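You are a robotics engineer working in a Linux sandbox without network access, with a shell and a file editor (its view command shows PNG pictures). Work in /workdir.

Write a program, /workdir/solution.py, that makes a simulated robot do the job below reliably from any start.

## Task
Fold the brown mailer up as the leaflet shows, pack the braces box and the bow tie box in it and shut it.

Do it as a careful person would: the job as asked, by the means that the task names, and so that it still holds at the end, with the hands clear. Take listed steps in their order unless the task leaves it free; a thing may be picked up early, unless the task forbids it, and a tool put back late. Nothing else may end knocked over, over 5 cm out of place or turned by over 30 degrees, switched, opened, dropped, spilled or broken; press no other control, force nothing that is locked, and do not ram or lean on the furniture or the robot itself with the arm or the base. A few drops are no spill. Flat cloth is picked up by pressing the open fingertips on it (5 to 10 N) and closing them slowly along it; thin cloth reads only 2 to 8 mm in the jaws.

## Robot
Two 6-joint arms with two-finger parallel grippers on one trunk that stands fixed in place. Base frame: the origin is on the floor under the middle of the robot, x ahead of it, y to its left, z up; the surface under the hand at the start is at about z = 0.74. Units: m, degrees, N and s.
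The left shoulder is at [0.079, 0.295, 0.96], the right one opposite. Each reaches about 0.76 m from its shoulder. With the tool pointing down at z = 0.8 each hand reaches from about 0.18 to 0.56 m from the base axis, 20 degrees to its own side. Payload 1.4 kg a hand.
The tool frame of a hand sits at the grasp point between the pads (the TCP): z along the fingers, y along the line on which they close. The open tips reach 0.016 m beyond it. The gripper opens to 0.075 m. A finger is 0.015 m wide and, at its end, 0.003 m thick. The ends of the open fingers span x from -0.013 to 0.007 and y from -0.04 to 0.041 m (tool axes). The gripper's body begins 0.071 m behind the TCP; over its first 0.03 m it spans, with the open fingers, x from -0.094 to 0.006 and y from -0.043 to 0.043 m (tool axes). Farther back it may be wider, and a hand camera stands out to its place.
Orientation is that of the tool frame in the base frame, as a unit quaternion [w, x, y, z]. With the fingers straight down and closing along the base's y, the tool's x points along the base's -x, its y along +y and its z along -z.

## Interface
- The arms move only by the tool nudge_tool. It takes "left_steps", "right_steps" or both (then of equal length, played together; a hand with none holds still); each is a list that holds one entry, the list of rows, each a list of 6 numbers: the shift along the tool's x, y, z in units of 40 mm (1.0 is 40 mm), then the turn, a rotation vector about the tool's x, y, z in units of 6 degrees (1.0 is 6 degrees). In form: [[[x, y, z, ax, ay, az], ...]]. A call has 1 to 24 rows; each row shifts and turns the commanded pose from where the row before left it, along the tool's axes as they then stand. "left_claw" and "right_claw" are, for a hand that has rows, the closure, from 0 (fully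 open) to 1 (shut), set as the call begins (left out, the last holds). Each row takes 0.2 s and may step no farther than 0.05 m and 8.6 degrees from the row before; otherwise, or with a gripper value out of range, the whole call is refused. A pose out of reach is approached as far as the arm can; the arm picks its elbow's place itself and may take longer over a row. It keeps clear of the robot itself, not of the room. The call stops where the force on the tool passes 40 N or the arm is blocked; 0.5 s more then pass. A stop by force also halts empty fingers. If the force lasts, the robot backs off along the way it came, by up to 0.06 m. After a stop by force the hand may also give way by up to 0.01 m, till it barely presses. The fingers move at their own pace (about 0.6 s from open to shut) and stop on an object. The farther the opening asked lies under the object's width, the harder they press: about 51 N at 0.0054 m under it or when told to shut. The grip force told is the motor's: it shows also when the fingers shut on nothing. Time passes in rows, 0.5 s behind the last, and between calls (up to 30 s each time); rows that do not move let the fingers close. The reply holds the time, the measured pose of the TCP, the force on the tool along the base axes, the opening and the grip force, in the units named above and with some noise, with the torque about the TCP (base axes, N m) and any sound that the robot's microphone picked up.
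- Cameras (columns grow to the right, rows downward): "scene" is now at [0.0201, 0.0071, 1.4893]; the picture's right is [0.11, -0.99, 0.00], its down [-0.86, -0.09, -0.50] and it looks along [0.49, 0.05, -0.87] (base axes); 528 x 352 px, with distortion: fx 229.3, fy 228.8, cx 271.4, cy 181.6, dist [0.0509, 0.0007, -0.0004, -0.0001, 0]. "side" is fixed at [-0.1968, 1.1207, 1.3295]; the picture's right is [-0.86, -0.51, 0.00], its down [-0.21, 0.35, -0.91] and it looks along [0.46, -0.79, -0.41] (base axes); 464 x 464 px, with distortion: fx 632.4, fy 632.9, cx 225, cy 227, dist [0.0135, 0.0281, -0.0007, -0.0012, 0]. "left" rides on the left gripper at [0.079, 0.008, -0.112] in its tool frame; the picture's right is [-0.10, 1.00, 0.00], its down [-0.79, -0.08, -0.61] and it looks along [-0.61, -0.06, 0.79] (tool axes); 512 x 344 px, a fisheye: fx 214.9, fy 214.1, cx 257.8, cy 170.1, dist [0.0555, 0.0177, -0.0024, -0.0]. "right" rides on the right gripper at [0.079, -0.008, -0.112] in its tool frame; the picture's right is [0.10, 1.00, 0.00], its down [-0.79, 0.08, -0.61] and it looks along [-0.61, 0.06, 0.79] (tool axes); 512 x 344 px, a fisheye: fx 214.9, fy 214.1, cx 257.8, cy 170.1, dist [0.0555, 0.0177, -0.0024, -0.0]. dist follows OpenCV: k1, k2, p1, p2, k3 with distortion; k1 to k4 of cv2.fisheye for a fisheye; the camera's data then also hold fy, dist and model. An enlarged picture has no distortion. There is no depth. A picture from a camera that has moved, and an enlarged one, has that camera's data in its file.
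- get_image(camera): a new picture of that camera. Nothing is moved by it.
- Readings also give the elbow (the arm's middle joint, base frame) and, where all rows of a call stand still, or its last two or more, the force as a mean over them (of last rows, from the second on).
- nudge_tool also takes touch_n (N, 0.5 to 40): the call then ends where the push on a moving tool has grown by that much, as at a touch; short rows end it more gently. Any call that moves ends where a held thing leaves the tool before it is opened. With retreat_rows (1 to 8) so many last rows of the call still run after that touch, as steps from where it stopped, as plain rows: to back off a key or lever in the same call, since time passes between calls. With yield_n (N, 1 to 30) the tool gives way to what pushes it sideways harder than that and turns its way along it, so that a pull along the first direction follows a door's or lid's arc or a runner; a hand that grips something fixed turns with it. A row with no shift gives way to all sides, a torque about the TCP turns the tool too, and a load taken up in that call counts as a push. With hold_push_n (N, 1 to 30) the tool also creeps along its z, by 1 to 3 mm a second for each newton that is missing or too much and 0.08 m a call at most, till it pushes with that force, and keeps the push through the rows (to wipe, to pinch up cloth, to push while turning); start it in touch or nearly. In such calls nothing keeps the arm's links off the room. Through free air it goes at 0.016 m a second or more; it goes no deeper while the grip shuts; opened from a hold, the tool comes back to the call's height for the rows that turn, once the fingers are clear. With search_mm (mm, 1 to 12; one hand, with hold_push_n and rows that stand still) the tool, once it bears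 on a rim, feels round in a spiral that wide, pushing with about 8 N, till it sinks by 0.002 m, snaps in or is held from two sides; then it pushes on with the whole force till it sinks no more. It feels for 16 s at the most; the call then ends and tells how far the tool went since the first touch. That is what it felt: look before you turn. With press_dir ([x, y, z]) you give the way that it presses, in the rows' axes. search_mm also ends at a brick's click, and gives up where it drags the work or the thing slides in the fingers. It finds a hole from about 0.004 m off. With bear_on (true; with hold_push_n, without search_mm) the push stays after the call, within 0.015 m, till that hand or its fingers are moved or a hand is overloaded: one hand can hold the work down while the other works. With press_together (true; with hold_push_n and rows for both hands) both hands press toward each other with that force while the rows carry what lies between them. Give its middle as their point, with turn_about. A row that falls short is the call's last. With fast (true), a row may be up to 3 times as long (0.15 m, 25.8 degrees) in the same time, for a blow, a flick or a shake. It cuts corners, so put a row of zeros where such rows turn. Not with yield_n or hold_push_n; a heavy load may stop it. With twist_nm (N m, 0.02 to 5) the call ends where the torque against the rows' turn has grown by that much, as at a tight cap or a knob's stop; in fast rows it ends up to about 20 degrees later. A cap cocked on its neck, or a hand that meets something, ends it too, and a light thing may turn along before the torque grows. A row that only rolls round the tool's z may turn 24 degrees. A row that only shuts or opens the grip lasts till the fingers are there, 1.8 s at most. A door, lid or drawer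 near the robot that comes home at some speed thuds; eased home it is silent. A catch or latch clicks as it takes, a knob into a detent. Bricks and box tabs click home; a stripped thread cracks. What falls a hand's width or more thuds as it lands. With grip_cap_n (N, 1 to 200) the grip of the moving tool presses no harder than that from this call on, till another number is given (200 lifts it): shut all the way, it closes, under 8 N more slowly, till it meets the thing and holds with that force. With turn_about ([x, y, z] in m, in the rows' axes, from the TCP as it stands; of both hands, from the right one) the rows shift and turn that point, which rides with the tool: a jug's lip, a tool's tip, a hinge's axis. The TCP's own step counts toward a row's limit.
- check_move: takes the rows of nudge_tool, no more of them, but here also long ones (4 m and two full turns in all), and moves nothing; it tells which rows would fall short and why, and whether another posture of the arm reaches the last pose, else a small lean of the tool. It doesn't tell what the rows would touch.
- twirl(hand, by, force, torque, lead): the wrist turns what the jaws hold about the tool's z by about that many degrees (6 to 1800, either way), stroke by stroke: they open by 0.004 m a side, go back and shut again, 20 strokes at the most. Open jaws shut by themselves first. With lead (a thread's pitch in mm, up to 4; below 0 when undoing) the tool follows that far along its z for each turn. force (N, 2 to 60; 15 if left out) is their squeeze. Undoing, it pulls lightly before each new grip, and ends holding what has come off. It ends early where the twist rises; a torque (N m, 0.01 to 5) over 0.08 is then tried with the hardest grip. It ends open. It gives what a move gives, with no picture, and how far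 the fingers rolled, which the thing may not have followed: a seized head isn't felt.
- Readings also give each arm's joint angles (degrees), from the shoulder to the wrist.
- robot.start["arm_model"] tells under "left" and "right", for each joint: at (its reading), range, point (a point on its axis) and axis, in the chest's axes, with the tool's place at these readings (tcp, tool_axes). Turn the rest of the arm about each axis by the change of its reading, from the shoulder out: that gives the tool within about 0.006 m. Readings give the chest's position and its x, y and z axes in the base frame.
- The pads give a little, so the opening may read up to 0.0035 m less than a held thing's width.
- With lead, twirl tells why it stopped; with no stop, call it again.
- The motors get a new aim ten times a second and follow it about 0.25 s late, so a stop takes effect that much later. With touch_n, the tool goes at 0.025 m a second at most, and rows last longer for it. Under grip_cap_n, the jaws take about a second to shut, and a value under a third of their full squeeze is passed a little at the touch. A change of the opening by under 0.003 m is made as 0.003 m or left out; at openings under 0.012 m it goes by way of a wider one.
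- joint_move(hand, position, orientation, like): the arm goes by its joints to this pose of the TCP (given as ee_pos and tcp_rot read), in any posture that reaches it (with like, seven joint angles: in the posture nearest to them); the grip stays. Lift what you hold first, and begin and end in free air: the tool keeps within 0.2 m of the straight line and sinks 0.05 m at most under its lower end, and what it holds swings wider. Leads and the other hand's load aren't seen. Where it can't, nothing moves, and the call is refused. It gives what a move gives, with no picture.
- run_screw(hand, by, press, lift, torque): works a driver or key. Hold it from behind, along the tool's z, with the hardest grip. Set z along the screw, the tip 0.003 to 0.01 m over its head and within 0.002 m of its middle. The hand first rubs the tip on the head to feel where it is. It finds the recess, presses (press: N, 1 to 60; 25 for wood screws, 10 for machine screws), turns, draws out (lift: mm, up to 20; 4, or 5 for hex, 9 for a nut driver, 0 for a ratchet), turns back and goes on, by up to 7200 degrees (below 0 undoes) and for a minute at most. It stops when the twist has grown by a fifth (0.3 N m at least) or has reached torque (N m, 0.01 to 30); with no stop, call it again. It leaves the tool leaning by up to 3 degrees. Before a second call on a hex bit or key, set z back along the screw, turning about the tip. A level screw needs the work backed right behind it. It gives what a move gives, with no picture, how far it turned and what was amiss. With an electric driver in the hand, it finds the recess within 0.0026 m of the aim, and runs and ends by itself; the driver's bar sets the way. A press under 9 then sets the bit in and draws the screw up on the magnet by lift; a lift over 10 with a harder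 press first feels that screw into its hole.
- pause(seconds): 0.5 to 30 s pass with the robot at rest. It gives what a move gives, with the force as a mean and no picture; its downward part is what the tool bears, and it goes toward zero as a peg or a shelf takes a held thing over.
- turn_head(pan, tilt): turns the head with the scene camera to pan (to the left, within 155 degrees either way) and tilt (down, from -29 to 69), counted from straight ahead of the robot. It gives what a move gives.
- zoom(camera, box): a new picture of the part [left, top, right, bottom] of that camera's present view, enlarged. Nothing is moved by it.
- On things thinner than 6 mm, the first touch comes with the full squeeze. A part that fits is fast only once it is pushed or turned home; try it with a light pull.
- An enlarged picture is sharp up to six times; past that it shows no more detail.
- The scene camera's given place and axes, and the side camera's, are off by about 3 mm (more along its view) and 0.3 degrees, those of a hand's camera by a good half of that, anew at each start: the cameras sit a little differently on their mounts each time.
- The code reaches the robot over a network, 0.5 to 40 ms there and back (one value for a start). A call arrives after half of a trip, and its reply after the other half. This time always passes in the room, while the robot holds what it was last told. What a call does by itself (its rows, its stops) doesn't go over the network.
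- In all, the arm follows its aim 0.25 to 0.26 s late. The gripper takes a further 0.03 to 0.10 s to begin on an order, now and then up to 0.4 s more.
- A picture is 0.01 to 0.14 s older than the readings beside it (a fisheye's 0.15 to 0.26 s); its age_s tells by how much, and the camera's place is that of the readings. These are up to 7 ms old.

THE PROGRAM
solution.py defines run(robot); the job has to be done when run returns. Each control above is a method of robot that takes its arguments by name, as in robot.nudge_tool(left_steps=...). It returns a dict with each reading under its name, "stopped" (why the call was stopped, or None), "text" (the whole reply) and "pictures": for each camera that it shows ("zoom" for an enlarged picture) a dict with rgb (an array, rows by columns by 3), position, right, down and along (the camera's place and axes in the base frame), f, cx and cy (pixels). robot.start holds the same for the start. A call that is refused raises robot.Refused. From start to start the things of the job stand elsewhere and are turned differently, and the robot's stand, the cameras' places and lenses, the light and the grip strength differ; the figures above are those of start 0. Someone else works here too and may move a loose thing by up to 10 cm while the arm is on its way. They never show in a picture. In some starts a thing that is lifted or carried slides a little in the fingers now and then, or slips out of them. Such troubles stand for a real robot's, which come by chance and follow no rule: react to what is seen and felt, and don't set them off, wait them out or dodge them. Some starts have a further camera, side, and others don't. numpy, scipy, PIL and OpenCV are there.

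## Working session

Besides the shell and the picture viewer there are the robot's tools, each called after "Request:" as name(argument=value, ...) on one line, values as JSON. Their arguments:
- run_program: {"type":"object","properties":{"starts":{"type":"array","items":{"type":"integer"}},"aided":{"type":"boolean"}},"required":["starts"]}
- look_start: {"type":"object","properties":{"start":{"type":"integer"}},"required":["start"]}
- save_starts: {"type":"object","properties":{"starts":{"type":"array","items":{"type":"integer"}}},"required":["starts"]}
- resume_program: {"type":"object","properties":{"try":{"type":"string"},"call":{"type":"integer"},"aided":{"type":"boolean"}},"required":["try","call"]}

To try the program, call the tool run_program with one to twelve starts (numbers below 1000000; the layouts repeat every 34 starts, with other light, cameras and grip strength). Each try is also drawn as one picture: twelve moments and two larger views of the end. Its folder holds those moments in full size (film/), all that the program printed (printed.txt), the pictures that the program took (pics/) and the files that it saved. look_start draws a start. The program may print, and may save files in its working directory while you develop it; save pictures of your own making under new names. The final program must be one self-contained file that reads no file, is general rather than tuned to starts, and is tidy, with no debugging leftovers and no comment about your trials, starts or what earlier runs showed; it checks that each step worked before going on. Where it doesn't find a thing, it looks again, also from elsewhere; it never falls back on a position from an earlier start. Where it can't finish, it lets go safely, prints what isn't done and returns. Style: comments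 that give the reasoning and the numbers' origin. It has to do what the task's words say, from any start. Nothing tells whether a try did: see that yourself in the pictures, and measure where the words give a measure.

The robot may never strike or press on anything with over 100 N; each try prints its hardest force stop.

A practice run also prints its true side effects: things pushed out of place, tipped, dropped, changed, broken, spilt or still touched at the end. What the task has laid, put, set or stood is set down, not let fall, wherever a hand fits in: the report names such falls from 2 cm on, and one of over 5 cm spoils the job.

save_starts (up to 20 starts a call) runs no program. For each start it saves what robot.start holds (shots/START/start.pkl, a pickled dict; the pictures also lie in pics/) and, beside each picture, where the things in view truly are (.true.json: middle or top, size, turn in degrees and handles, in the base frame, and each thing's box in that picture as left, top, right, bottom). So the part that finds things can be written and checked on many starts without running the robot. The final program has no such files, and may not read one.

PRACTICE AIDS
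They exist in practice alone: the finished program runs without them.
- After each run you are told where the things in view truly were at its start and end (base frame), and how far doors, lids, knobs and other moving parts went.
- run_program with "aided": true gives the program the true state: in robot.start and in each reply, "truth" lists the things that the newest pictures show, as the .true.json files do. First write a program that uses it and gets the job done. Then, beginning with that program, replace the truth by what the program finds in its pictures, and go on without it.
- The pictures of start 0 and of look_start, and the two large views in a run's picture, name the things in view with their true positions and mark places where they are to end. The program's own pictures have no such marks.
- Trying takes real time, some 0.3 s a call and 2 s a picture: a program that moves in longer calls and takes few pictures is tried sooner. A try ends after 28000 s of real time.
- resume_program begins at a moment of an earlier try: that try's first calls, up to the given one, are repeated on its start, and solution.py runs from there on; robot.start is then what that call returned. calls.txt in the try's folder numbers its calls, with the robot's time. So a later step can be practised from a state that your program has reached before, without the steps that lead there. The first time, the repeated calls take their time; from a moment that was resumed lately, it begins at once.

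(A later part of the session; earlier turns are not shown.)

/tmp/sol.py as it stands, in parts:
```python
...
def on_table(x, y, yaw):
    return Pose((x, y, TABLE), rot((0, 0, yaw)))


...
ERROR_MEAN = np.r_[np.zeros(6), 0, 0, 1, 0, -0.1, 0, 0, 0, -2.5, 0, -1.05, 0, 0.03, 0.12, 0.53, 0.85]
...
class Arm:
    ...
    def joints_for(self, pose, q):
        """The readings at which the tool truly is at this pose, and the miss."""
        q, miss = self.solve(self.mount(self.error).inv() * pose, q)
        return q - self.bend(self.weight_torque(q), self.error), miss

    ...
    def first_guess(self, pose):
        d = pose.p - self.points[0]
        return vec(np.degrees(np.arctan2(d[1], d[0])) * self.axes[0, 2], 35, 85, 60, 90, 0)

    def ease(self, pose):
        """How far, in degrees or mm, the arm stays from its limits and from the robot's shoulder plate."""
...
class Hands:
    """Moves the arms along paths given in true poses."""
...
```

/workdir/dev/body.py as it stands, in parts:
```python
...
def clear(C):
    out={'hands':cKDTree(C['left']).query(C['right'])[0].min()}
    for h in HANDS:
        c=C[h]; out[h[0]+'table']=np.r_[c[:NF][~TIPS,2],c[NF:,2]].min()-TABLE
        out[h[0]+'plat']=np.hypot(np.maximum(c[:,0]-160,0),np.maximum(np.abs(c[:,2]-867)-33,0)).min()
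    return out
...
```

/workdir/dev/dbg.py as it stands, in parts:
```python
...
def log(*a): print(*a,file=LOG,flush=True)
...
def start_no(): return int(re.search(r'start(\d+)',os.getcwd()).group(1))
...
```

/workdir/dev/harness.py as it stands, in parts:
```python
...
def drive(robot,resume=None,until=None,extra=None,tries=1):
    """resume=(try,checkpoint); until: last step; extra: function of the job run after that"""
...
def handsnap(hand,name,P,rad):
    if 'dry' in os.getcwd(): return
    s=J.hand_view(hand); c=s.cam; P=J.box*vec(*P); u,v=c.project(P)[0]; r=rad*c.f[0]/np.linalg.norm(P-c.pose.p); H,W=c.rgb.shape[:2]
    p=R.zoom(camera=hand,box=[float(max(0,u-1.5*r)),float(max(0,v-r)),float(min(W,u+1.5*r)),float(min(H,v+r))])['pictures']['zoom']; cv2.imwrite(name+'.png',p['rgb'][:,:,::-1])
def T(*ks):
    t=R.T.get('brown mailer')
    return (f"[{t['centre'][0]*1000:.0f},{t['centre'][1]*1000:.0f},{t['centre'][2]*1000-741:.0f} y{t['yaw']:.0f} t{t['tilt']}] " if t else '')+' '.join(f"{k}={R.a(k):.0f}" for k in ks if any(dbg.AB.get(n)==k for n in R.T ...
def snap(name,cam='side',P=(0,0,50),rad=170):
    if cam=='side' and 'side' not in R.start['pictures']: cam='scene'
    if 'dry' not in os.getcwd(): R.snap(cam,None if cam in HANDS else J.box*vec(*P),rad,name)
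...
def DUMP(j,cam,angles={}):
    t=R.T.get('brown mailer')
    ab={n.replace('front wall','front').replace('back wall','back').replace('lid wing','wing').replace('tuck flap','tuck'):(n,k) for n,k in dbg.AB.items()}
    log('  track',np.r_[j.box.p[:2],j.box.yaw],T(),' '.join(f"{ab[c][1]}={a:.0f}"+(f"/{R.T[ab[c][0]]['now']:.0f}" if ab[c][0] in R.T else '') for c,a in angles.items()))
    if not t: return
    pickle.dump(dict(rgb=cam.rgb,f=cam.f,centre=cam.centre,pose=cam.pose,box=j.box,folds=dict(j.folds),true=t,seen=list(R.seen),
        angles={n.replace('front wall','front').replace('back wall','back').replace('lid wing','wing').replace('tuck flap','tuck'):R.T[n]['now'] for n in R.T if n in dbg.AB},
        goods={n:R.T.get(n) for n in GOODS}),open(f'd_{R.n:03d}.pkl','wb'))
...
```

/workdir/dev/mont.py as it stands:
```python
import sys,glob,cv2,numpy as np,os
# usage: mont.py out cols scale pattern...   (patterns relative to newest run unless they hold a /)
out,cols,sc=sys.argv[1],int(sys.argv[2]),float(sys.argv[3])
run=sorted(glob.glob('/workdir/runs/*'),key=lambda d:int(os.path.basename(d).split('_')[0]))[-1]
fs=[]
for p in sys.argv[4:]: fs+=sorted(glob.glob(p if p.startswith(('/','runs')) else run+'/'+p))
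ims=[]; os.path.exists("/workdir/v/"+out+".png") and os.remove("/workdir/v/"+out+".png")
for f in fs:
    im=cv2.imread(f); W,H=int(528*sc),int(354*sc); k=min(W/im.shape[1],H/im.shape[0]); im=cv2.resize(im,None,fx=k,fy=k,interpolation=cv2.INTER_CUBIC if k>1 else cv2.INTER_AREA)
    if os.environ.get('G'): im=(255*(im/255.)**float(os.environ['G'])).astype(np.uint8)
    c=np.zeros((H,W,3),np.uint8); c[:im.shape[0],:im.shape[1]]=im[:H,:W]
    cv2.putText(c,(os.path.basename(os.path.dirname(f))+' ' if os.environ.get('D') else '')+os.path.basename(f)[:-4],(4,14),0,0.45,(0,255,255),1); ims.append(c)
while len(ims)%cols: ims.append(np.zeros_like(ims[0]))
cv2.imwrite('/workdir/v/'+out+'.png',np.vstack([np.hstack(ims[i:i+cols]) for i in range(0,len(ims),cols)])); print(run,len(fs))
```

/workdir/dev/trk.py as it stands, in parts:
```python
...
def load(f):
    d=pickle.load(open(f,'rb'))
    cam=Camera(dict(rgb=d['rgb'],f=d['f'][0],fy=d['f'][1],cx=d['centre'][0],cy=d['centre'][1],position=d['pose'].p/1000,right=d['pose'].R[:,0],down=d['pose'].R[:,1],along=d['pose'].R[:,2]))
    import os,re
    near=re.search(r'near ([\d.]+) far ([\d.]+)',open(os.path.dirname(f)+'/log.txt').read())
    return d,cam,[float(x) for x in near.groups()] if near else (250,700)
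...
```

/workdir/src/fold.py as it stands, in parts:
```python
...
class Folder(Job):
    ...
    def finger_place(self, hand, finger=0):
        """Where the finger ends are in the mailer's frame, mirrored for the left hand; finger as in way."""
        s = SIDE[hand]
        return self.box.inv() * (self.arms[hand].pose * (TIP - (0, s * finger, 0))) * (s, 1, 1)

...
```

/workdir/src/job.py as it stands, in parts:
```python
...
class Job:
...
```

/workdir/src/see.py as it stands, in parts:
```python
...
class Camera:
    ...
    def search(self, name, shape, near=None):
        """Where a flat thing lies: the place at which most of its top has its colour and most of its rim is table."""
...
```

View /workdir/runs/095_start31/film.png

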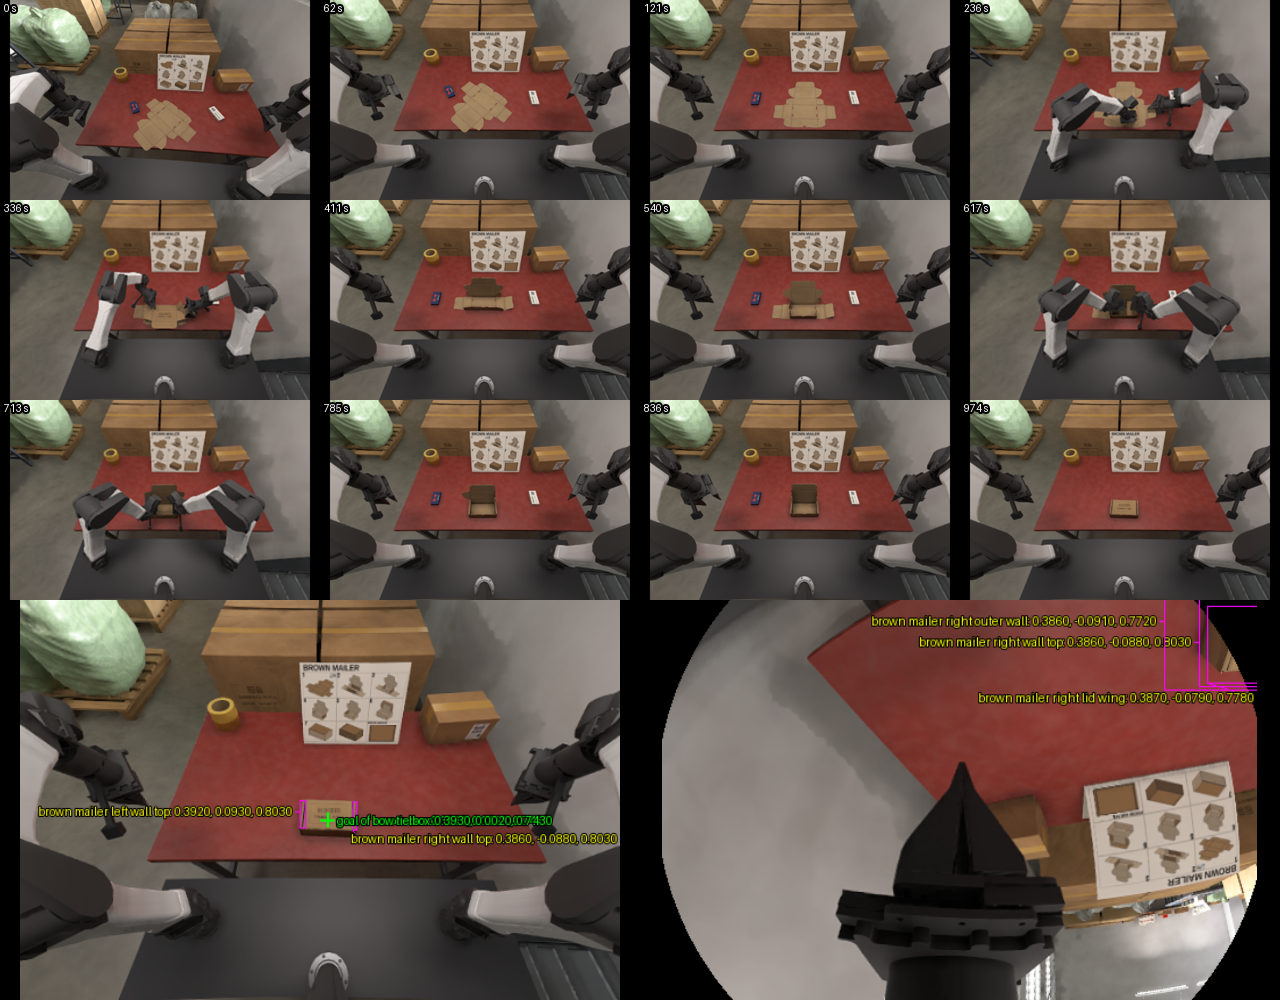

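```bash
cd /workdir; for d in runs/088_start* runs/089_start* runs/094_start*; do echo "${d##runs/} $(grep -E 'bent.*\] (lbe|rbe)|pushed.* F=.*B=|track.*rbe=[0-9]+/[0-9]+ B|rolled' $d/log.txt | sed -E 's/\[[^]]*\]//g; s/ +/ /g; s/ F=[0-9]+//; s/(r|l)(o|fe)=[0-9]+ //g' | sed -n '2,$p' | tr '\n' '|' | sed 's/ bent//g; s/ pushed/p/g; s/ track//g; s/ rolled/R/g' | cut -c1-190)"; done
```

```text
088_start0  lbe=139 B=80| rbe=138 B=76|p B=92| rbe=81/81 B=95/92|R rt=99 ri=59 rbe=90 B=86|R lt=99 li=56 lbe=90 B=88|
088_start1 
088_start10  lbe=140 B=80|
088_start11  lbe=137 B=80| rbe=138 B=77|p B=92| rbe=81/81 B=95/92|R rt=98 ri=58 rbe=90 B=86|R lt=98 li=57 lbe=89 B=88|
088_start2  lbe=143 B=78| rbe=142 B=74|p B=92| rbe=86/83 B=94/92|R rt=98 ri=59 rbe=89 B=87|R lt=99 li=56 lbe=90 B=88|
088_start4  lbe=140 B=78| rbe=143 B=72|p B=92| rbe=85/84 B=90/92|R rt=99 ri=58 rbe=90 B=88|R lt=99 li=56 lbe=90 B=88|
088_start5  lbe=143 B=78| rbe=142 B=74|p B=92| rbe=86/83 B=93/92|R rt=98 ri=61 rbe=89 B=87|R lt=98 li=57 lbe=89 B=88|
088_start6  lbe=140 B=79| rbe=141 B=75|p B=92| rbe=85/83 B=95/92|R rt=99 ri=60 rbe=90 B=86|R lt=99 li=56 lbe=90 B=88|
088_start7  lbe=142 B=79| rbe=142 B=74|p B=92| rbe=85/83 B=92/92|R rt=98 ri=58 rbe=89 B=87|R lt=96 li=64 lbe=89 B=88|
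088_start8  lbe=141 B=77| rbe=142 B=75|p B=92| rbe=84/83 B=96/92|R rt=98 ri=61 rbe=89 B=86|R lt=98 li=57 lbe=89 B=88|
089_start10 
089_start12  lbe=140 B=80| rbe=143 B=72|p B=92| rbe=85/84 B=94/92|R rt=99 ri=56 rbe=90 B=88|R lt=99 li=57 lbe=90 B=88|
089_start13  lbe=147 B=79| rbe=139 B=74|p B=92| rbe=84/82 B=96/92|R rt=98 ri=55 rbe=90 B=86|R lt=98 li=60 lbe=89 B=88|
089_start14  lbe=142 B=78| rbe=139 B=75|p B=92| rbe=85/82 B=93/92|R rt=98 ri=58 rbe=90 B=86|R lt=99 li=56 lbe=90 B=88|
089_start15  lbe=140 B=78| rbe=137 B=74|p B=92| rbe=84/81 B=93/92|R rt=98 ri=60 rbe=90 B=86|R lt=99 li=56 lbe=90 B=88|
089_start16  lbe=144 B=78| rbe=138 B=74|p B=92| rbe=81/81 B=95/92|R rt=98 ri=58 rbe=90 B=86|R lt=98 li=57 lbe=90 B=88|
089_start17  lbe=141 B=77| rbe=140 B=73|p B=92| rbe=85/82 B=90/92|R rt=99 ri=59 rbe=90 B=86|R lt=98 li=60 lbe=89 B=88|
089_start18 
089_start20  lbe=142 B=78| rbe=142 B=74|p B=92| rbe=85/83 B=93/92|R rt=98 ri=58 rbe=90 B=87|R lt=98 li=58 lbe=89 B=88|
089_start33  lbe=142 B=78| rbe=141 B=74|p B=92| rbe=86/83 B=93/92|R rt=98 ri=60 rbe=89 B=87|R lt=98 li=58 lbe=89 B=88|
094_start10  lbe=142 B=79| rbe=113 B=38|p B=92| rbe=63/62 B=76/76| rbe=122 B=59|p B=84| rbe=73/72 B=76/76| rbe=135 B=63|p B=92| rbe=80/80 B=76/76|R rt=38 ri=111 rbe=89 B=74|
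094_start18  lbe=140 B=78| rbe=143 B=74|p B=92| rbe=85/84 B=95/92|R rt=98 ri=62 rbe=89 B=88|R lt=99 li=57 lbe=90 B=88|
094_start21  lbe=138 B=79| rbe=139 B=76|p B=92| rbe=85/82 B=93/92|R rt=97 ri=59 rbe=89 B=86|R lt=98 li=58 lbe=89 B=88|
094_start22  lbe=142 B=78| rbe=143 B=72|p B=92| rbe=85/84 B=90/92|R rt=98 ri=57 rbe=89 B=88|R lt=98 li=58 lbe=89 B=88|
094_start23  lbe=140 B=78| rbe=141 B=75|p B=92| rbe=85/83 B=94/92|R rt=98 ri=58 rbe=90 B=86|R lt=99 li=59 lbe=90 B=88|
094_start24  lbe=140 B=79| rbe=141 B=75|p B=92| rbe=84/83 B=94/92|R rt=98 ri=56 rbe=89 B=86|R lt=98 li=59 lbe=89 B=88|
094_start25  lbe=140 B=78| rbe=140 B=74|p B=92| rbe=83/82 B=93/92|R rt=98 ri=58 rbe=89 B=86|R lt=98 li=58 lbe=89 B=88|
094_start26  lbe=141 B=80| rbe=140 B=76|p B=92| rbe=85/82 B=95/92|R rt=98 ri=59 rbe=90 B=86|R lt=98 li=57 lbe=89 B=88|
094_start27  lbe=143 B=78| rbe=142 B=74|p B=92| rbe=85/84 B=95/92|R rt=99 ri=57 rbe=90 B=87|R lt=99 li=58 lbe=90 B=88|
094_start28  lbe=143 B=79| rbe=140 B=75|p B=92| rbe=85/82 B=96/92|R rt=98 ri=61 rbe=89 B=86|R lt=99 li=56 lbe=90 B=88|
```

```bash
cd /workdir; cat dev/e2.py | head -40; cat > /tmp/m.py <<'E'
import sys,pickle,glob,builtins; sys.path[:0]=['/workdir/src','/workdir/dev']
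from pack import *
np.set_printoptions(precision=1,suppress=True,linewidth=200)
for d in sorted(glob.glob('/workdir/runs/094_start*')):
    n,j=pickle.load(open(d+'/ck_ear_left_back.pkl','rb'))
    print(d[-11:],j.box.p[:2],round(j.box.yaw),'R',j.arms['right'].error[:6],'L',j.arms['left'].error[:6])
a=j.arms['right']; print(a.low,a.high)
E
python3 /tmp/m.py
```

```text
import sys,pickle,builtins; sys.path[:0]=['/workdir/src','/workdir/dev']
from pack import *
np.set_printoptions(precision=0,suppress=True,linewidth=200)
for k in 'log T A snap handsnap DUMP'.split(): setattr(builtins,k,lambda *a,**k:'')
for st in (10,0,2,4,5,6,7,8,11):
  n,j=pickle.load(open(f'runs/088_start{st}/ck_ear_left_back.pkl','rb'))
  out=[]
  def jump(s,hand,pose):
    a=s.arms[hand]; q,miss=a.joints_for(pose,a.first_guess(pose)); a.aim=pose; a.q=a.aim_q=q; out.append(('J',q,a.ease(pose),a.margin(q)))
  def move(s,paths,*a,gaps={},**k):
    for h,p in paths.items():
        a=s.arms[h]
        for w in (p if isinstance(p,list) else [p]):
            w=w[0] if isinstance(w,tuple) else w; q,miss=a.joints_for(w,a.aim_q); a.aim=w; a.q=a.aim_q=q; out.append(('m',q,a.ease(w),a.margin(q)))
    return {'stopped':None}
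  Hands.jump=jump; Hands.move=move; Hands.call=lambda *a,**k:None
  j.fold_ear('right','back')
  print(st,j.box.p,j.arms['right'].error[:6],j.arms['right'].error[12:18])
  for o in (out if st==10 else out[:3]): print('  ',o[0],o[1],round(o[2],1),round(o[3],1))
print(j.arms['right'].low,j.arms['right'].high)
094_start10 [375.1   7.4] -90 R [ 1.3  0.1 -1.3 -6.3  2.3  0.6] L [-0.6  0.9 -0.6 -2.   0.1 -1. ]
094_start18 [373.8   5.9] -90 R [-1.   0.2 -0.3  0.5 -0.7  2.9] L [ 0.2  1.1 -1.  -2.4 -1.3 -3.9]
094_start21 [372.9   7.7] -90 R [ 0.4  0.7 -0.3 -1.7 -1.1 -0.7] L [-0.5  0.7 -0.3  0.9  0.2  0.1]
094_start22 [372.9  10.1] -90 R [ 0.2  0.8 -0.5  1.2 -1.8 -4.2] L [ 0.6  0.  -0.9  3.   4.  -0.3]
094_start23 [373.3   7.8] -90 R [-0.4  0.5 -1.3  2.   1.1 -1.7] L [-0.1  0.9 -1.  -0.5 -2.6  4.4]
094_start24 [373.9   7.5] -90 R [ 0.6  0.4 -0.6 -1.1 -0.   0.4] L [-1.2  0.7 -1.7  5.2 -1.  -2.2]
094_start25 [373.7   7.2] -90 R [-0.8  0.5 -0.6 -0.8 -0.6  0.8] L [ 0.4 -0.  -1.9 -3.2 -1.3  2.9]
094_start26 [373.2   7.5] -90 R [-0.4  0.1 -0.3  3.4  0.2  0.2] L [ 0.2  0.6 -0.4  1.4 -0.5  0.6]
094_start27 [373.2   9.3] -90 R [ 0.6  0.8 -1.3  0.3  1.8 -2.9] L [-0.6  1.2 -0.8  1.6 -2.1  2.3]
094_start28 [372.3   8.6] -90 R [-0.4  0.  -0.9 -0.5 -0.7  3.3] L [ 0.1  0.2 -0.6 -1.8  0.3  2.3]
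[-148.  -88.    2.  -88.    2. -118.] [173. 118. 175.  88. 178. 118.]
```

```bash
cd /workdir; cat > dev/margins.py <<'E'
import sys,pickle,builtins,traceback; sys.path[:0]=['/workdir/src','/workdir/dev']
from pack import *
np.set_printoptions(precision=0,suppress=True,linewidth=200)
for k in 'log T A snap handsnap DUMP'.split(): setattr(builtins,k,lambda *a,**k:'')
out=[]
def site(): return '/'.join(f'{f.name}:{f.lineno}' for f in traceback.extract_stack() if f.filename.endswith(('fold.py','pack.py','job.py')) and f.name!='go')
def note(a,w,q,miss):
    a.aim=w; a.q=a.aim_q=q; m=np.minimum(q-a.low,a.high-q); m[2]=min(m[2],q[2]-28); out.append((m.min()-100*(miss>1),int(m.argmin())+1,a.name,site(),q,a.ease(w)))
def jump(s,hand,pose):
    a=s.arms[hand]; note(a,pose,*a.joints_for(pose,a.first_guess(pose)))
def move(s,paths,*a,gaps={},**k):
    for h,p in paths.items():
        a=s.arms[h]
        if h in gaps: a.gap=gaps[h] or 2.1
        for w in (p if isinstance(p,list) else [p]):
            w=w[0] if isinstance(w,tuple) else w; note(a,w,*a.joints_for(w,a.aim_q))
    return {'stopped':None}
Hands.jump=jump; Hands.move=move; Hands.call=lambda *a,**k:None; Job.track=lambda *a:None
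STEPS=[('recal','cock_side',('right',),400),('cock','start_wall',('front',),420),('start_front','start_wall',('back',),372),('start_back','fold_back',(),372),('back','fold_front',(),440),
('front','turn_ear',('left','front'),440),('ear_left_front','turn_ear',('right','front'),440),('ear_right_front','turn_ear',('left','back'),372),('ear_left_back','turn_ear',('right','back'),372),
('ear_right_back','fold_side',('right',),372),('side_right','fold_side',('left',),378),('side_left','fold_wing',('right',),385),('wing_right','fold_wing',('left',),385),('wing_left','fold_tuck',(),384),('pack2','close_lid',(),384)]
def one(ck,f,args,x,y=0,yaw=-90):
    n,j=pickle.load(open(f'/workdir/runs/094_start21/ck_{ck}.pkl','rb')); j.__class__=Packer
    for a in j.arms.values(): a.error=ERROR_MEAN.copy()
    j.place_blank=lambda:None
    j.box=on_table(x,y,yaw); out.clear(); getattr(j,f)(*args); return list(out)
if __name__=='__main__':
  for ck,f,args,x in STEPS:
    if len(sys.argv)>1 and not re.search(sys.argv[1],f+str(args)): continue
    o=one(ck,f,args,x); w=[min(r[0] for r in one(ck,f,args,x+dx,dy,-90+dyaw)) for dx,dy,dyaw in ((10,0,0),(-10,0,0),(0,10,4),(0,-10,-4))]
    print(f,args,round(min(r[0] for r in o)),np.array(w),'ease',round(min(r[5] for r in o)))
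    seen=set()
    for r in sorted(o,key=lambda r:r[0]):
        if r[0]<9 and (r[1],r[3]) not in seen: seen.add((r[1],r[3])); print('    ',round(r[0]),'J',r[1],r[2],r[3],r[4])
E
python3 dev/margins.py
```

```text
cock_side ('right',) 24 [24. 24. 24. 24.] ease 24
start_wall ('front',) 13 [10. 16.  3. 21.] ease 13
start_wall ('back',) 17 [15. 20. 10. 23.] ease 17
fold_back () 17 [17. 16. 14. 11.] ease 17
fold_front () 24 [24. 23. 24. 24.] ease 5
turn_ear ('left', 'front') 12 [14. 10. 10. 15.] ease 12
turn_ear ('right', 'front') 12 [14. 10. 15. 10.] ease 12
turn_ear ('left', 'back') 7 [ 4. 10. 14. -4.] ease 7
     7 J 4 left turn_ear:201/fold_ear:176/approach:171 [  3.  61.  59.  81.  41. -46.]
turn_ear ('right', 'back') 7 [  4.  10. -12.  14.] ease 7
     7 J 4 right turn_ear:201/fold_ear:176/approach:171 [  3.  63.  57.  81.  41. -46.]
     7 J 4 right turn_ear:203/straighten:192/approach:171 [ -1.  68.  58.  81.  24. -38.]
     8 J 4 right turn_ear:203/straighten:196/withdraw:176 [ -1.  73.  53.  80.  24. -38.]
fold_side ('right',) 23 [24. 21. 24. 18.] ease 23
fold_side ('left',) 24 [24. 22. 19. 24.] ease 23
fold_wing ('right',) 14 [14. 13. 14.  9.] ease 13
fold_wing ('left',) 14 [14. 13.  9. 14.] ease 13
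fold_tuck () 11 [ 9. 13.  6. 15.] ease 11
close_lid () 24 [22. 23. 22. 23.] ease 24
```

```bash
cd /workdir; cat > /tmp/m2.py <<'E'
import sys; sys.path[:0]=['/workdir/dev']
from margins import *
for r in one('ear_left_back','turn_ear',('right','back'),372):
    if r[2]=='right': print(round(r[0]),r[1],r[3][-28:],r[4],round(r[5]))
E
python3 /tmp/m2.py; cat > solution.py <<'E'
import sys; sys.path[:0]=['/workdir/dev']
from harness import *
og=Job.go; N=[0]
def go(self,hand,*ways,**k):
    if hand=='right' and len(ways)>2:
        for w in ways:
            r=og(self,hand,w,**k); a=self.arms[hand]; N[0]+=1
            log(N[0],self.finger_place(hand),a.force,a.q,T('B','lid','rw','rbe','ro'))
            if N[0] in (3,6,9,12,15): snap(f's_{N[0]:02d}','scene',P=(60,60,60),rad=150); snap(f's_{N[0]:02d}s',P=(60,60,60),rad=150)
        return r
    return og(self,hand,*ways,**k)
Job.go=go
def run(robot): drive(robot,resume=(f'094_start{start_no()}','ear_left_back'),until='ear_right_back',tries=1)
E
```

```text
7 4 01/fold_ear:176/approach:171 [  3.  63.  57.  81.  41. -46.] 7
10 4 01/fold_ear:176/approach:172 [  4.  75.  46.  78.  40. -45.] 10
12 4 01/fold_ear:176/approach:172 [  5.  75.  48.  76.  40. -43.] 12
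17 4 turn_ear:201/fold_ear:177 [  9.  74.  49.  71.  39. -38.] 17
20 4 turn_ear:201/fold_ear:177 [  8.  70.  57.  68.  39. -39.] 20
22 4 turn_ear:201/fold_ear:177 [  8.  67.  63.  66.  39. -40.] 22
33 4 turn_ear:201/fold_ear:177 [  7.  61.  75.  55.  38. -32.] 33
35 5 turn_ear:201/fold_ear:177 [  6.  55.  88.  41.  37. -20.] 35
34 5 turn_ear:201/fold_ear:177 [  6.  50. 100.  26.  36.  -8.] 34
34 5 turn_ear:201/fold_ear:177 [  6.  46. 110.  11.  36.   6.] 34
36 5 turn_ear:201/fold_ear:177 [  8.  43. 119.  -5.  38.  20.] 36
39 5 turn_ear:201/fold_ear:177 [  9.  41. 127. -20.  41.  33.] 39
43 3 turn_ear:201/fold_ear:177 [ 11.  41. 132. -33.  46.  46.] 43
38 3 turn_ear:201/fold_ear:177 [ 13.  42. 137. -44.  51.  57.] 38
38 3 turn_ear:201/fold_ear:177 [ 15.  43. 137. -49.  55.  64.] 38
41 3 turn_ear:201/fold_ear:180 [ 12.  41. 134. -36.  47.  50.] 41
38 5 turn_ear:201/fold_ear:180 [  9.  41. 125. -16.  40.  31.] 38
35 5 turn_ear:201/fold_ear:180 [  7.  45. 112.   7.  37.   9.] 35
35 5 01/fold_ear:181/withdraw:176 [  7.  45. 112.   7.  37.   9.] 35
34 5 01/fold_ear:181/withdraw:176 [  2.  41. 111.  19.  36.   1.] 34
34 5 01/fold_ear:181/withdraw:176 [  2.  33. 110.  28.  36.   1.] 34
24 4 ear:181/withdraw:177/rest:26 [-30.  -7. 102.  64.  91.   0.] 24
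7 4 /straighten:192/approach:171 [ -1.  68.  58.  81.  24. -38.] 7
20 5 /straighten:192/approach:172 [  4.  71.  62.  62.  22. -25.] 20
20 5 /straighten:192/approach:172 [  5.  70.  64.  57.  22. -22.] 20
19 5 turn_ear:203/straighten:193 [  8.  69.  67.  48.  21. -15.] 19
19 5 turn_ear:203/straighten:193 [  9.  65.  74.  45.  21. -14.] 19
19 5 turn_ear:203/straighten:193 [  9.  62.  78.  43.  21. -13.] 19
19 5 turn_ear:203/straighten:195 [  8.  67.  70.  47.  21. -14.] 19
20 5 turn_ear:203/straighten:195 [  5.  68.  67.  56.  22. -22.] 20
20 5 /straighten:196/withdraw:176 [  5.  68.  67.  56.  22. -22.] 20
8 4 /straighten:196/withdraw:176 [ -1.  73.  53.  80.  24. -38.] 8
9 4 /straighten:196/withdraw:176 [ -1.  66.  61.  79.  24. -38.] 9
24 4 ten:196/withdraw:177/rest:26 [-30.  -7. 102.  64.  91.   0.] 24
```

Request:
resume_program(try="094_start10", call=380, aided=true)

```text
start 10: the program ran to its end; ended at 605 s after 52 calls; force stops 0; side effects: none; picture: runs/096_start10/film.png
truly, at the start (base frame, m): brown mailer middle [0.464, 0.006, 0.741], turned -58.0 degrees; braces box middle [0.47, -0.401, 0.749], turned 28.0 degrees; brown mailer inside top [0.468, 0.008, 0.743], turned -58.0 degrees; bow tie box middle [0.655, 0.305, 0.749], turned 65.0 degrees; brown mailer left inner wall middle [0.363, 0.169, 0.741], turned to 0.0 degrees (shut 90.0, open 0.0); brown mailer left wall top middle [0.381, 0.14, 0.741], turned to 0.0 degrees (shut 90.0, open 0.0); brown mailer left outer wall middle [0.399, 0.112, 0.741], turned to -0.0 degrees (shut 90.0, open 0.0); brown mailer left back ear middle [0.476, 0.149, 0.741], turned to 0.0 degrees (shut 90.0, open 0.0)
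truly, at the end (base frame, m): brown mailer middle [0.36, 0.004, 0.741], turned -91.0 degrees; braces box middle [0.47, -0.401, 0.749], turned 28.0 degrees; brown mailer inside top [0.364, 0.004, 0.743], turned -91.0 degrees; bow tie box middle [0.474, 0.362, 0.749], turned -1.0 degrees; brown mailer right inner wall middle [0.357, -0.182, 0.76], turned to 1.0 degrees (shut 90.0, open 0.0); brown mailer left inner wall middle [0.364, 0.195, 0.742], turned to 0.1 degrees (shut 90.0, open 0.0); brown mailer left lid wing middle [0.414, 0.108, 0.858], turned to 0.5 degrees (shut 90.0, open 0.0); brown mailer left wall top middle [0.363, 0.162, 0.742], turned to 0.1 degrees (shut 90.0, open 0.0); brown mailer right lid wing middle [0.41, -0.101, 0.858], turned to 0.4 degrees (shut 90.0, open 0.0); brown mailer right wall top middle [0.357, -0.153, 0.743], turned to 28.4 degrees (shut 90.0, open 0.0); brown mailer left outer wall middle [0.363, 0.128, 0.742], turned to 0.2 degrees (shut 90.0, open 0.0); brown mailer left front ear middle [0.327, 0.096, 0.773], turned to 88.4 degrees (shut 90.0, open 0.0); brown mailer right outer wall middle [0.358, -0.12, 0.742], turned to 0.1 degrees (shut 90.0, open 0.0); brown mailer right front ear middle [0.324, -0.087, 0.773], turned to 86.3 degrees (shut 90.0, open 0.0); brown mailer left back ear middle [0.393, 0.096, 0.77], turned to 83.6 degrees (shut 90.0, open 0.0); brown mailer right back ear middle [0.389, -0.09, 0.77], turned to 81.8 degrees (shut 90.0, open 0.0)
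truly, parts that move: brown mailer left inner wall turns from 90 (shut) to 0 (open) degrees: 0 at the start, 0 to 0.2 on the way, 0.1 at the end; brown mailer left wall top turns from 90 (shut) to 0 (open) degrees: 0 at the start, -0.1 to 0.2 on the way, 0.1 at the end; brown mailer left outer wall turns from 90 (shut) to 0 (open) degrees: -0 at the start, -0 to 2.3 on the way, 0.2 at the end; brown mailer left back ear turns from 90 (shut) to 0 (open) degrees: 0 at the start, -48.5 to 142.4 on the way, 83.6 at the end; brown mailer front wall turns from 90 (shut) to 0 (open) degrees: 0 at the start, -0.1 to 141.2 on the way, 83.9 at the end; brown mailer right front ear turns from 90 (shut) to 0 (open) degrees: -0 at the start, -13.6 to 146.3 on the way, 86.3 at the end; brown mailer left front ear turns from 90 (shut) to 0 (open) degrees: -0 at the start, -5.7 to 150.3 on the way, 88.4 at the end; brown mailer right outer wall turns from 90 (shut) to 0 (open) degrees: -0 at the start, -0.3 to 12.2 on the way, 0.1 at the end
```

```bash
cd /workdir; d=$(ls -dt runs/* | head -1); echo $d; cut -c1-170 $d/log.txt | head -40; cd $d; G=0.7 python3 /workdir/dev/mont.py m 4 0.7 's_*.png'
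```

```text
runs/096_start10
  track [375.5   7.2 -90.3] [360,4,0 y-91 t0]  
  locate braces box 0.92 [ 488. -392.  740.]
  locate bow tie box 0.66 [484. 364. 740.]
  hold [25.5 24.4 -5.1] [-0.8  0.6 25. ]
1 [114.5  89.3  10.6] [ 3.2 -1.2 -0.9] [  7.9  78.7  40.5  80.8  37.3 -37.1] [360,4,0 y-91 t0] B=79 lid=1 rw=0 rbe=-18 ro=0
2 [122.4  76.2  11. ] [-0.7  0.4 -0.9] [  7.2  73.9  50.5  76.7  37.3 -38.1] [360,4,0 y-91 t0] B=80 lid=1 rw=0 rbe=1 ro=0
3 [125.6  61.   15.2] [ 0.5 -0.4 -0.7] [  7.1  70.7  56.9  75.5  37.3 -38.3] [360,4,0 y-91 t0] B=80 lid=1 rw=0 rbe=14 ro=0
4 [127.3  45.6  17.6] [ 0.4  0.1 -1.1] [  6.3  63.6  71.4  64.5  36.3 -30.6] [360,4,0 y-91 t0] B=83 lid=1 rw=0 rbe=30 ro=0
5 [123.9  37.7  20.5] [-1.1  0.1  0.8] [  5.8  56.8  85.   49.9  34.8 -19.3] [360,4,0 y-91 t0] B=84 lid=1 rw=0 rbe=40 ro=0
6 [118.4  30.5  20.8] [ 3.8 -1.2 -1.7] [ 5.6 51.8 96.5 35.3 34.1 -7.1] [360,4,0 y-91 t0] B=85 lid=1 rw=0 rbe=52 ro=0
7 [108.8  24.2  23.5] [ 3.4 -1.  -1.3] [  6.1  47.3 107.5  18.9  33.8   7. ] [360,4,0 y-91 t0] B=85 lid=1 rw=0 rbe=66 ro=0
8 [100.1  20.8  24.8] [ 0.6 -2.5 -0.4] [  6.9  44.3 116.6   3.2  35.1  20.4] [360,4,0 y-91 t0] B=85 lid=1 rw=0 rbe=79 ro=0
9 [90.1 19.9 26.1] [ 2.5 -1.1 -1.9] [  8.4  42.5 124.  -11.2  38.3  33.4] [360,4,0 y-91 t0] B=85 lid=1 rw=0 rbe=92 ro=0
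10 [80.  23.4 26.8] [ 0.  -1.4 -0.4] [ 10.4  41.9 130.  -25.1  43.3  46.2] [360,4,0 y-91 t0] B=85 lid=1 rw=0 rbe=107 ro=0
11 [70.2 30.3 27.2] [-0.2 -2.4  0.9] [ 12.8  42.2 133.7 -35.4  49.6  57.1] [360,4,0 y-91 t0] B=79 lid=1 rw=0 rbe=122 ro=0
12 [62.2 37.9 26.9] [-1.9 -1.7  0.5] [ 14.6  43.2 134.6 -40.7  53.7  63.6] [360,4,0 y-91 t0] B=74 lid=1 rw=0 rbe=139 ro=0
  bent [360,4,0 y-91 t0] rbe=139 F=84 B=74
13 [77.9 26.1 23.7] [-0.8  0.4 -0.1] [ 11.3  41.8 131.3 -27.9  46.7  50.3] [360,4,0 y-91 t0] B=74 lid=1 rw=0 rbe=110 ro=0
14 [94.2 23.6 23.9] [-1.1  0.9 -0.1] [  8.2  42.3 122.9  -8.8  39.6  31.3] [360,4,0 y-91 t0] B=74 lid=1 rw=0 rbe=89 ro=0
15 [109.1  29.9  23.6] [-3.4  0.5  1.5] [  6.3  45.9 109.7  14.4  35.8  10.4] [360,4,0 y-91 t0] B=74 lid=1 rw=0 rbe=82 ro=0
16 [109.2  30.   23.7] [-2.5 -0.4  0.8] [  6.3  45.9 109.7  14.5  35.8  10.3] [360,4,0 y-91 t0] B=74 lid=1 rw=0 rbe=82 ro=0
17 [141.6  25.2  44.6] [ 0.9  0.3 -1.1] [  1.5  42.3 109.4  24.7  34.6   2.9] [360,4,0 y-91 t0] B=74 lid=1 rw=0 rbe=82 ro=0
18 [143.3  26.4  94.3] [-0.1  1.1 -2.1] [  1.3  35.3 107.2  34.2  34.6   2.6] [360,4,0 y-91 t0] B=74 lid=1 rw=0 rbe=82 ro=0
19 [77.1 83.  32.9] [-0.2  0.  -0.4] [  7.4  71.5  61.7  57.1  19.9 -14. ] [360,4,0 y-91 t0] B=74 lid=1 rw=0 rbe=82 ro=0
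20 [76.2 69.3 38.7] [ 0.5 -0.2 -0.9] [  7.7  67.3  69.3  52.8  19.8 -12.5] [360,4,0 y-91 t0] B=85 lid=0 rw=0 rbe=82 ro=0
21 [76.5 61.9 40. ] [ 6.7 -0.1 -0.8] [  7.9  64.2  75.1  48.1  20.1 -12. ] [360,4,0 y-91 t0] B=92 lid=1 rw=0 rbe=82 ro=0
  pushed [360,4,0 y-91 t0] F=84 B=92
22 [99.9 76.6 39.7] [-3.2  0.8  1.5] [  4.7  69.9  63.6  62.3  20.  -19.9] [360,4,0 y-91 t0] B=92 lid=1 rw=0 rbe=82 ro=0
23 [154.   87.2  63.5] [ 0.2 -0.3  0. ] [ -1.9  74.3  49.6  85.9  21.5 -36. ] [360,4,0 y-91 t0] B=92 lid=1 rw=0 rbe=82 ro=0
24 [154.4  75.5  82.8] [ 0.5 -0.4 -2. ] [ -1.9  68.4  57.   84.5  21.8 -35.5] [360,4,0 y-91 t0] B=92 lid=1 rw=0 rbe=82 ro=0
  track [376.    7.3 -90.4] [360,4,0 y-91 t0]  rbe=84/82 B=93/92
== ear_right_back call 432 t 605
/workdir/runs/096_start10 10
```

View /workdir/v/m.png

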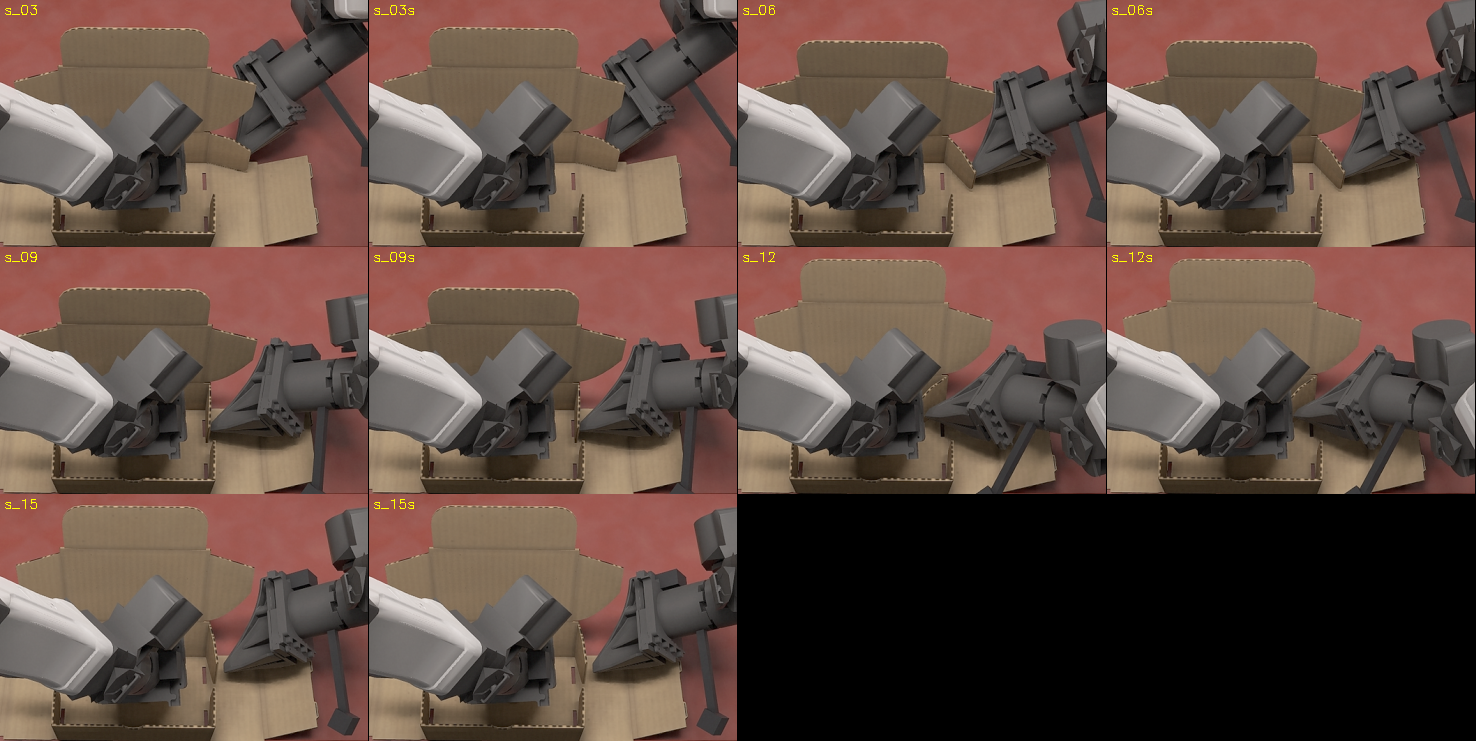

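```bash
cd /workdir; cat > solution.py <<'E'
import sys; sys.path[:0]=['/workdir/dev']
from harness import *
ow=Folder.wait; og=Job.go
def go(self,hand,*ways,**k):
    r=og(self,hand,*ways,**k); a=self.arms[hand]
    if hand=='right': log(len(ways),self.finger_place(hand),a.force,a.q,T('B','lid','rw','rbe','ro'))
    return r
def wait(self,s):
    snap('s_0','scene',P=(60,60,60),rad=150); handsnap('right','s_1',(70,40,25),90); handsnap('left','s_2',(70,40,25),90); ow(self,s)
Job.go=go; Folder.wait=wait
def run(robot): drive(robot,resume=(f'094_start{start_no()}','ear_left_back'),until='ear_right_back',tries=1)
E
```

```text
(no output)
```

Request:
resume_program(try="094_start10", call=380, aided=true)

```text
start 10: the program ran to its end; ended at 598 s after 31 calls; force stops 0; side effects: none; picture: runs/097_start10/film.png
truly, at the start (base frame, m): brown mailer middle [0.464, 0.006, 0.741], turned -58.0 degrees; braces box middle [0.47, -0.401, 0.749], turned 28.0 degrees; brown mailer inside top [0.468, 0.008, 0.743], turned -58.0 degrees; bow tie box middle [0.655, 0.305, 0.749], turned 65.0 degrees; brown mailer left inner wall middle [0.363, 0.169, 0.741], turned to 0.0 degrees (shut 90.0, open 0.0); brown mailer left wall top middle [0.381, 0.14, 0.741], turned to 0.0 degrees (shut 90.0, open 0.0); brown mailer left outer wall middle [0.399, 0.112, 0.741], turned to -0.0 degrees (shut 90.0, open 0.0); brown mailer left back ear middle [0.476, 0.149, 0.741], turned to 0.0 degrees (shut 90.0, open 0.0)
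truly, at the end (base frame, m): brown mailer middle [0.361, 0.007, 0.741], turned -92.0 degrees; braces box middle [0.47, -0.401, 0.749], turned 28.0 degrees; brown mailer inside top [0.365, 0.007, 0.743], turned -92.0 degrees; bow tie box middle [0.474, 0.362, 0.749], turned -1.0 degrees; brown mailer left inner wall middle [0.366, 0.198, 0.742], turned to 0.1 degrees (shut 90.0, open 0.0); brown mailer right inner wall middle [0.355, -0.179, 0.76], turned to 1.1 degrees (shut 90.0, open 0.0); brown mailer left lid wing middle [0.415, 0.11, 0.858], turned to 0.5 degrees (shut 90.0, open 0.0); brown mailer left wall top middle [0.365, 0.165, 0.742], turned to 0.1 degrees (shut 90.0, open 0.0); brown mailer right lid wing middle [0.41, -0.099, 0.858], turned to 0.4 degrees (shut 90.0, open 0.0); brown mailer right wall top middle [0.356, -0.15, 0.743], turned to 28.4 degrees (shut 90.0, open 0.0); brown mailer left outer wall middle [0.364, 0.131, 0.742], turned to 0.1 degrees (shut 90.0, open 0.0); brown mailer left front ear middle [0.328, 0.098, 0.773], turned to 88.4 degrees (shut 90.0, open 0.0); brown mailer right outer wall middle [0.357, -0.117, 0.742], turned to 0.0 degrees (shut 90.0, open 0.0); brown mailer left back ear middle [0.394, 0.099, 0.77], turned to 83.5 degrees (shut 90.0, open 0.0); brown mailer right back ear middle [0.409, -0.109, 0.77], turned to 9.7 degrees (shut 90.0, open 0.0); brown mailer right front ear middle [0.323, -0.084, 0.773], turned to 86.3 degrees (shut 90.0, open 0.0)
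truly, parts that move: brown mailer left inner wall turns from 90 (shut) to 0 (open) degrees: 0 at the start, 0 to 0.1 on the way, 0.1 at the end; brown mailer left wall top turns from 90 (shut) to 0 (open) degrees: 0 at the start, 0 to 0.1 on the way, 0.1 at the end; brown mailer left outer wall turns from 90 (shut) to 0 (open) degrees: -0 at the start, -0 to 0.4 on the way, 0.1 at the end; brown mailer left back ear turns from 90 (shut) to 0 (open) degrees: 0 at the start, 0 to 83.7 on the way, 83.5 at the end; brown mailer right inner wall turns from 90 (shut) to 0 (open) degrees: 1 at the start, 1 to 1.2 on the way, 1.1 at the end; brown mailer left lid wing turns from 90 (shut) to 0 (open) degrees: 0.5 at the start, 0.5 to 0.5 on the way, 0.5 at the end; brown mailer right wall top turns from 90 (shut) to 0 (open) degrees: 28.5 at the start, 28.4 to 28.5 on the way, 28.4 at the end; brown mailer right lid wing turns from 90 (shut) to 0 (open) degrees: 0.4 at the start, 0.4 to 0.4 on the way, 0.4 at the end
```

```bash
cd /workdir; d=$(ls -dt runs/* | head -1); echo $d; cut -c1-170 $d/log.txt | head -40; cd $d; G=0.7 python3 /workdir/dev/mont.py m 3 0.9 's_*.png'
```

```text
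runs/097_start10
  track [375.5   7.3 -90.3] [360,4,0 y-91 t0]  
  locate braces box 0.93 [ 488. -392.  740.]
  locate bow tie box 0.67 [480. 364. 740.]
  hold [26.3 25.  -5.6] [-1.9  1.2 24.5]
2 [147.1  86.1  15.2] [ 0.5 -0.5  0.8] [  4.2  78.3  40.8  85.8  38.1 -42.7] [360,4,0 y-91 t0] B=79 lid=1 rw=0 rbe=-27 ro=0
12 [61.8 39.7 29.2] [ 0.3 -0.5  1.6] [ 14.6  43.1 134.8 -41.7  53.8  63.6] [360,8,0 y-92 t0] B=69 lid=0 rw=0 rbe=15 ro=0
  bent [360,8,0 y-92 t0] rbe=15 F=84 B=69
3 [109.5  29.1  23.7] [-2.6  0.4  1.8] [  6.2  45.8 110.   14.3  35.6  10.3] [360,8,0 y-92 t0] B=69 lid=0 rw=0 rbe=10 ro=0
3 [143.8  25.8  94.5] [ 0.5  1.1 -1.6] [  1.3  35.3 107.1  34.6  34.6   2.2] [360,8,0 y-92 t0] B=69 lid=0 rw=0 rbe=10 ro=0
2 [102.1  81.3  33.7] [ 0.4 -1.1  0. ] [  4.5  72.4  59.8  64.8  20.4 -21. ] [360,8,0 y-92 t0] B=69 lid=0 rw=0 rbe=10 ro=0
3 [76.1 60.9 39.3] [ 7.6 -2.2 -1.9] [  8.   64.4  74.8  48.6  20.  -12.4] [360,8,0 y-92 t0] B=92 lid=0 rw=0 rbe=10 ro=0
  pushed [360,8,0 y-92 t0] F=84 B=92
2 [100.1  77.7  38.6] [-2.9  0.8  0.8] [  4.7  70.9  61.8  64.   20.1 -20.4] [360,8,0 y-92 t0] B=92 lid=0 rw=0 rbe=10 ro=0
3 [154.5  77.   82.5] [ 0.7 -0.6 -1.8] [ -1.8  69.2  55.5  85.6  21.8 -35.9] [360,8,0 y-92 t0] B=92 lid=0 rw=0 rbe=10 ro=0
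  track [376.3  10.1 -90.8] [361,7,0 y-92 t0]  rbe=13/10 B=93/92
STOPPED ear_right_back it did not hold in 1 tries ['bend:129']
/workdir/runs/097_start10 3
```

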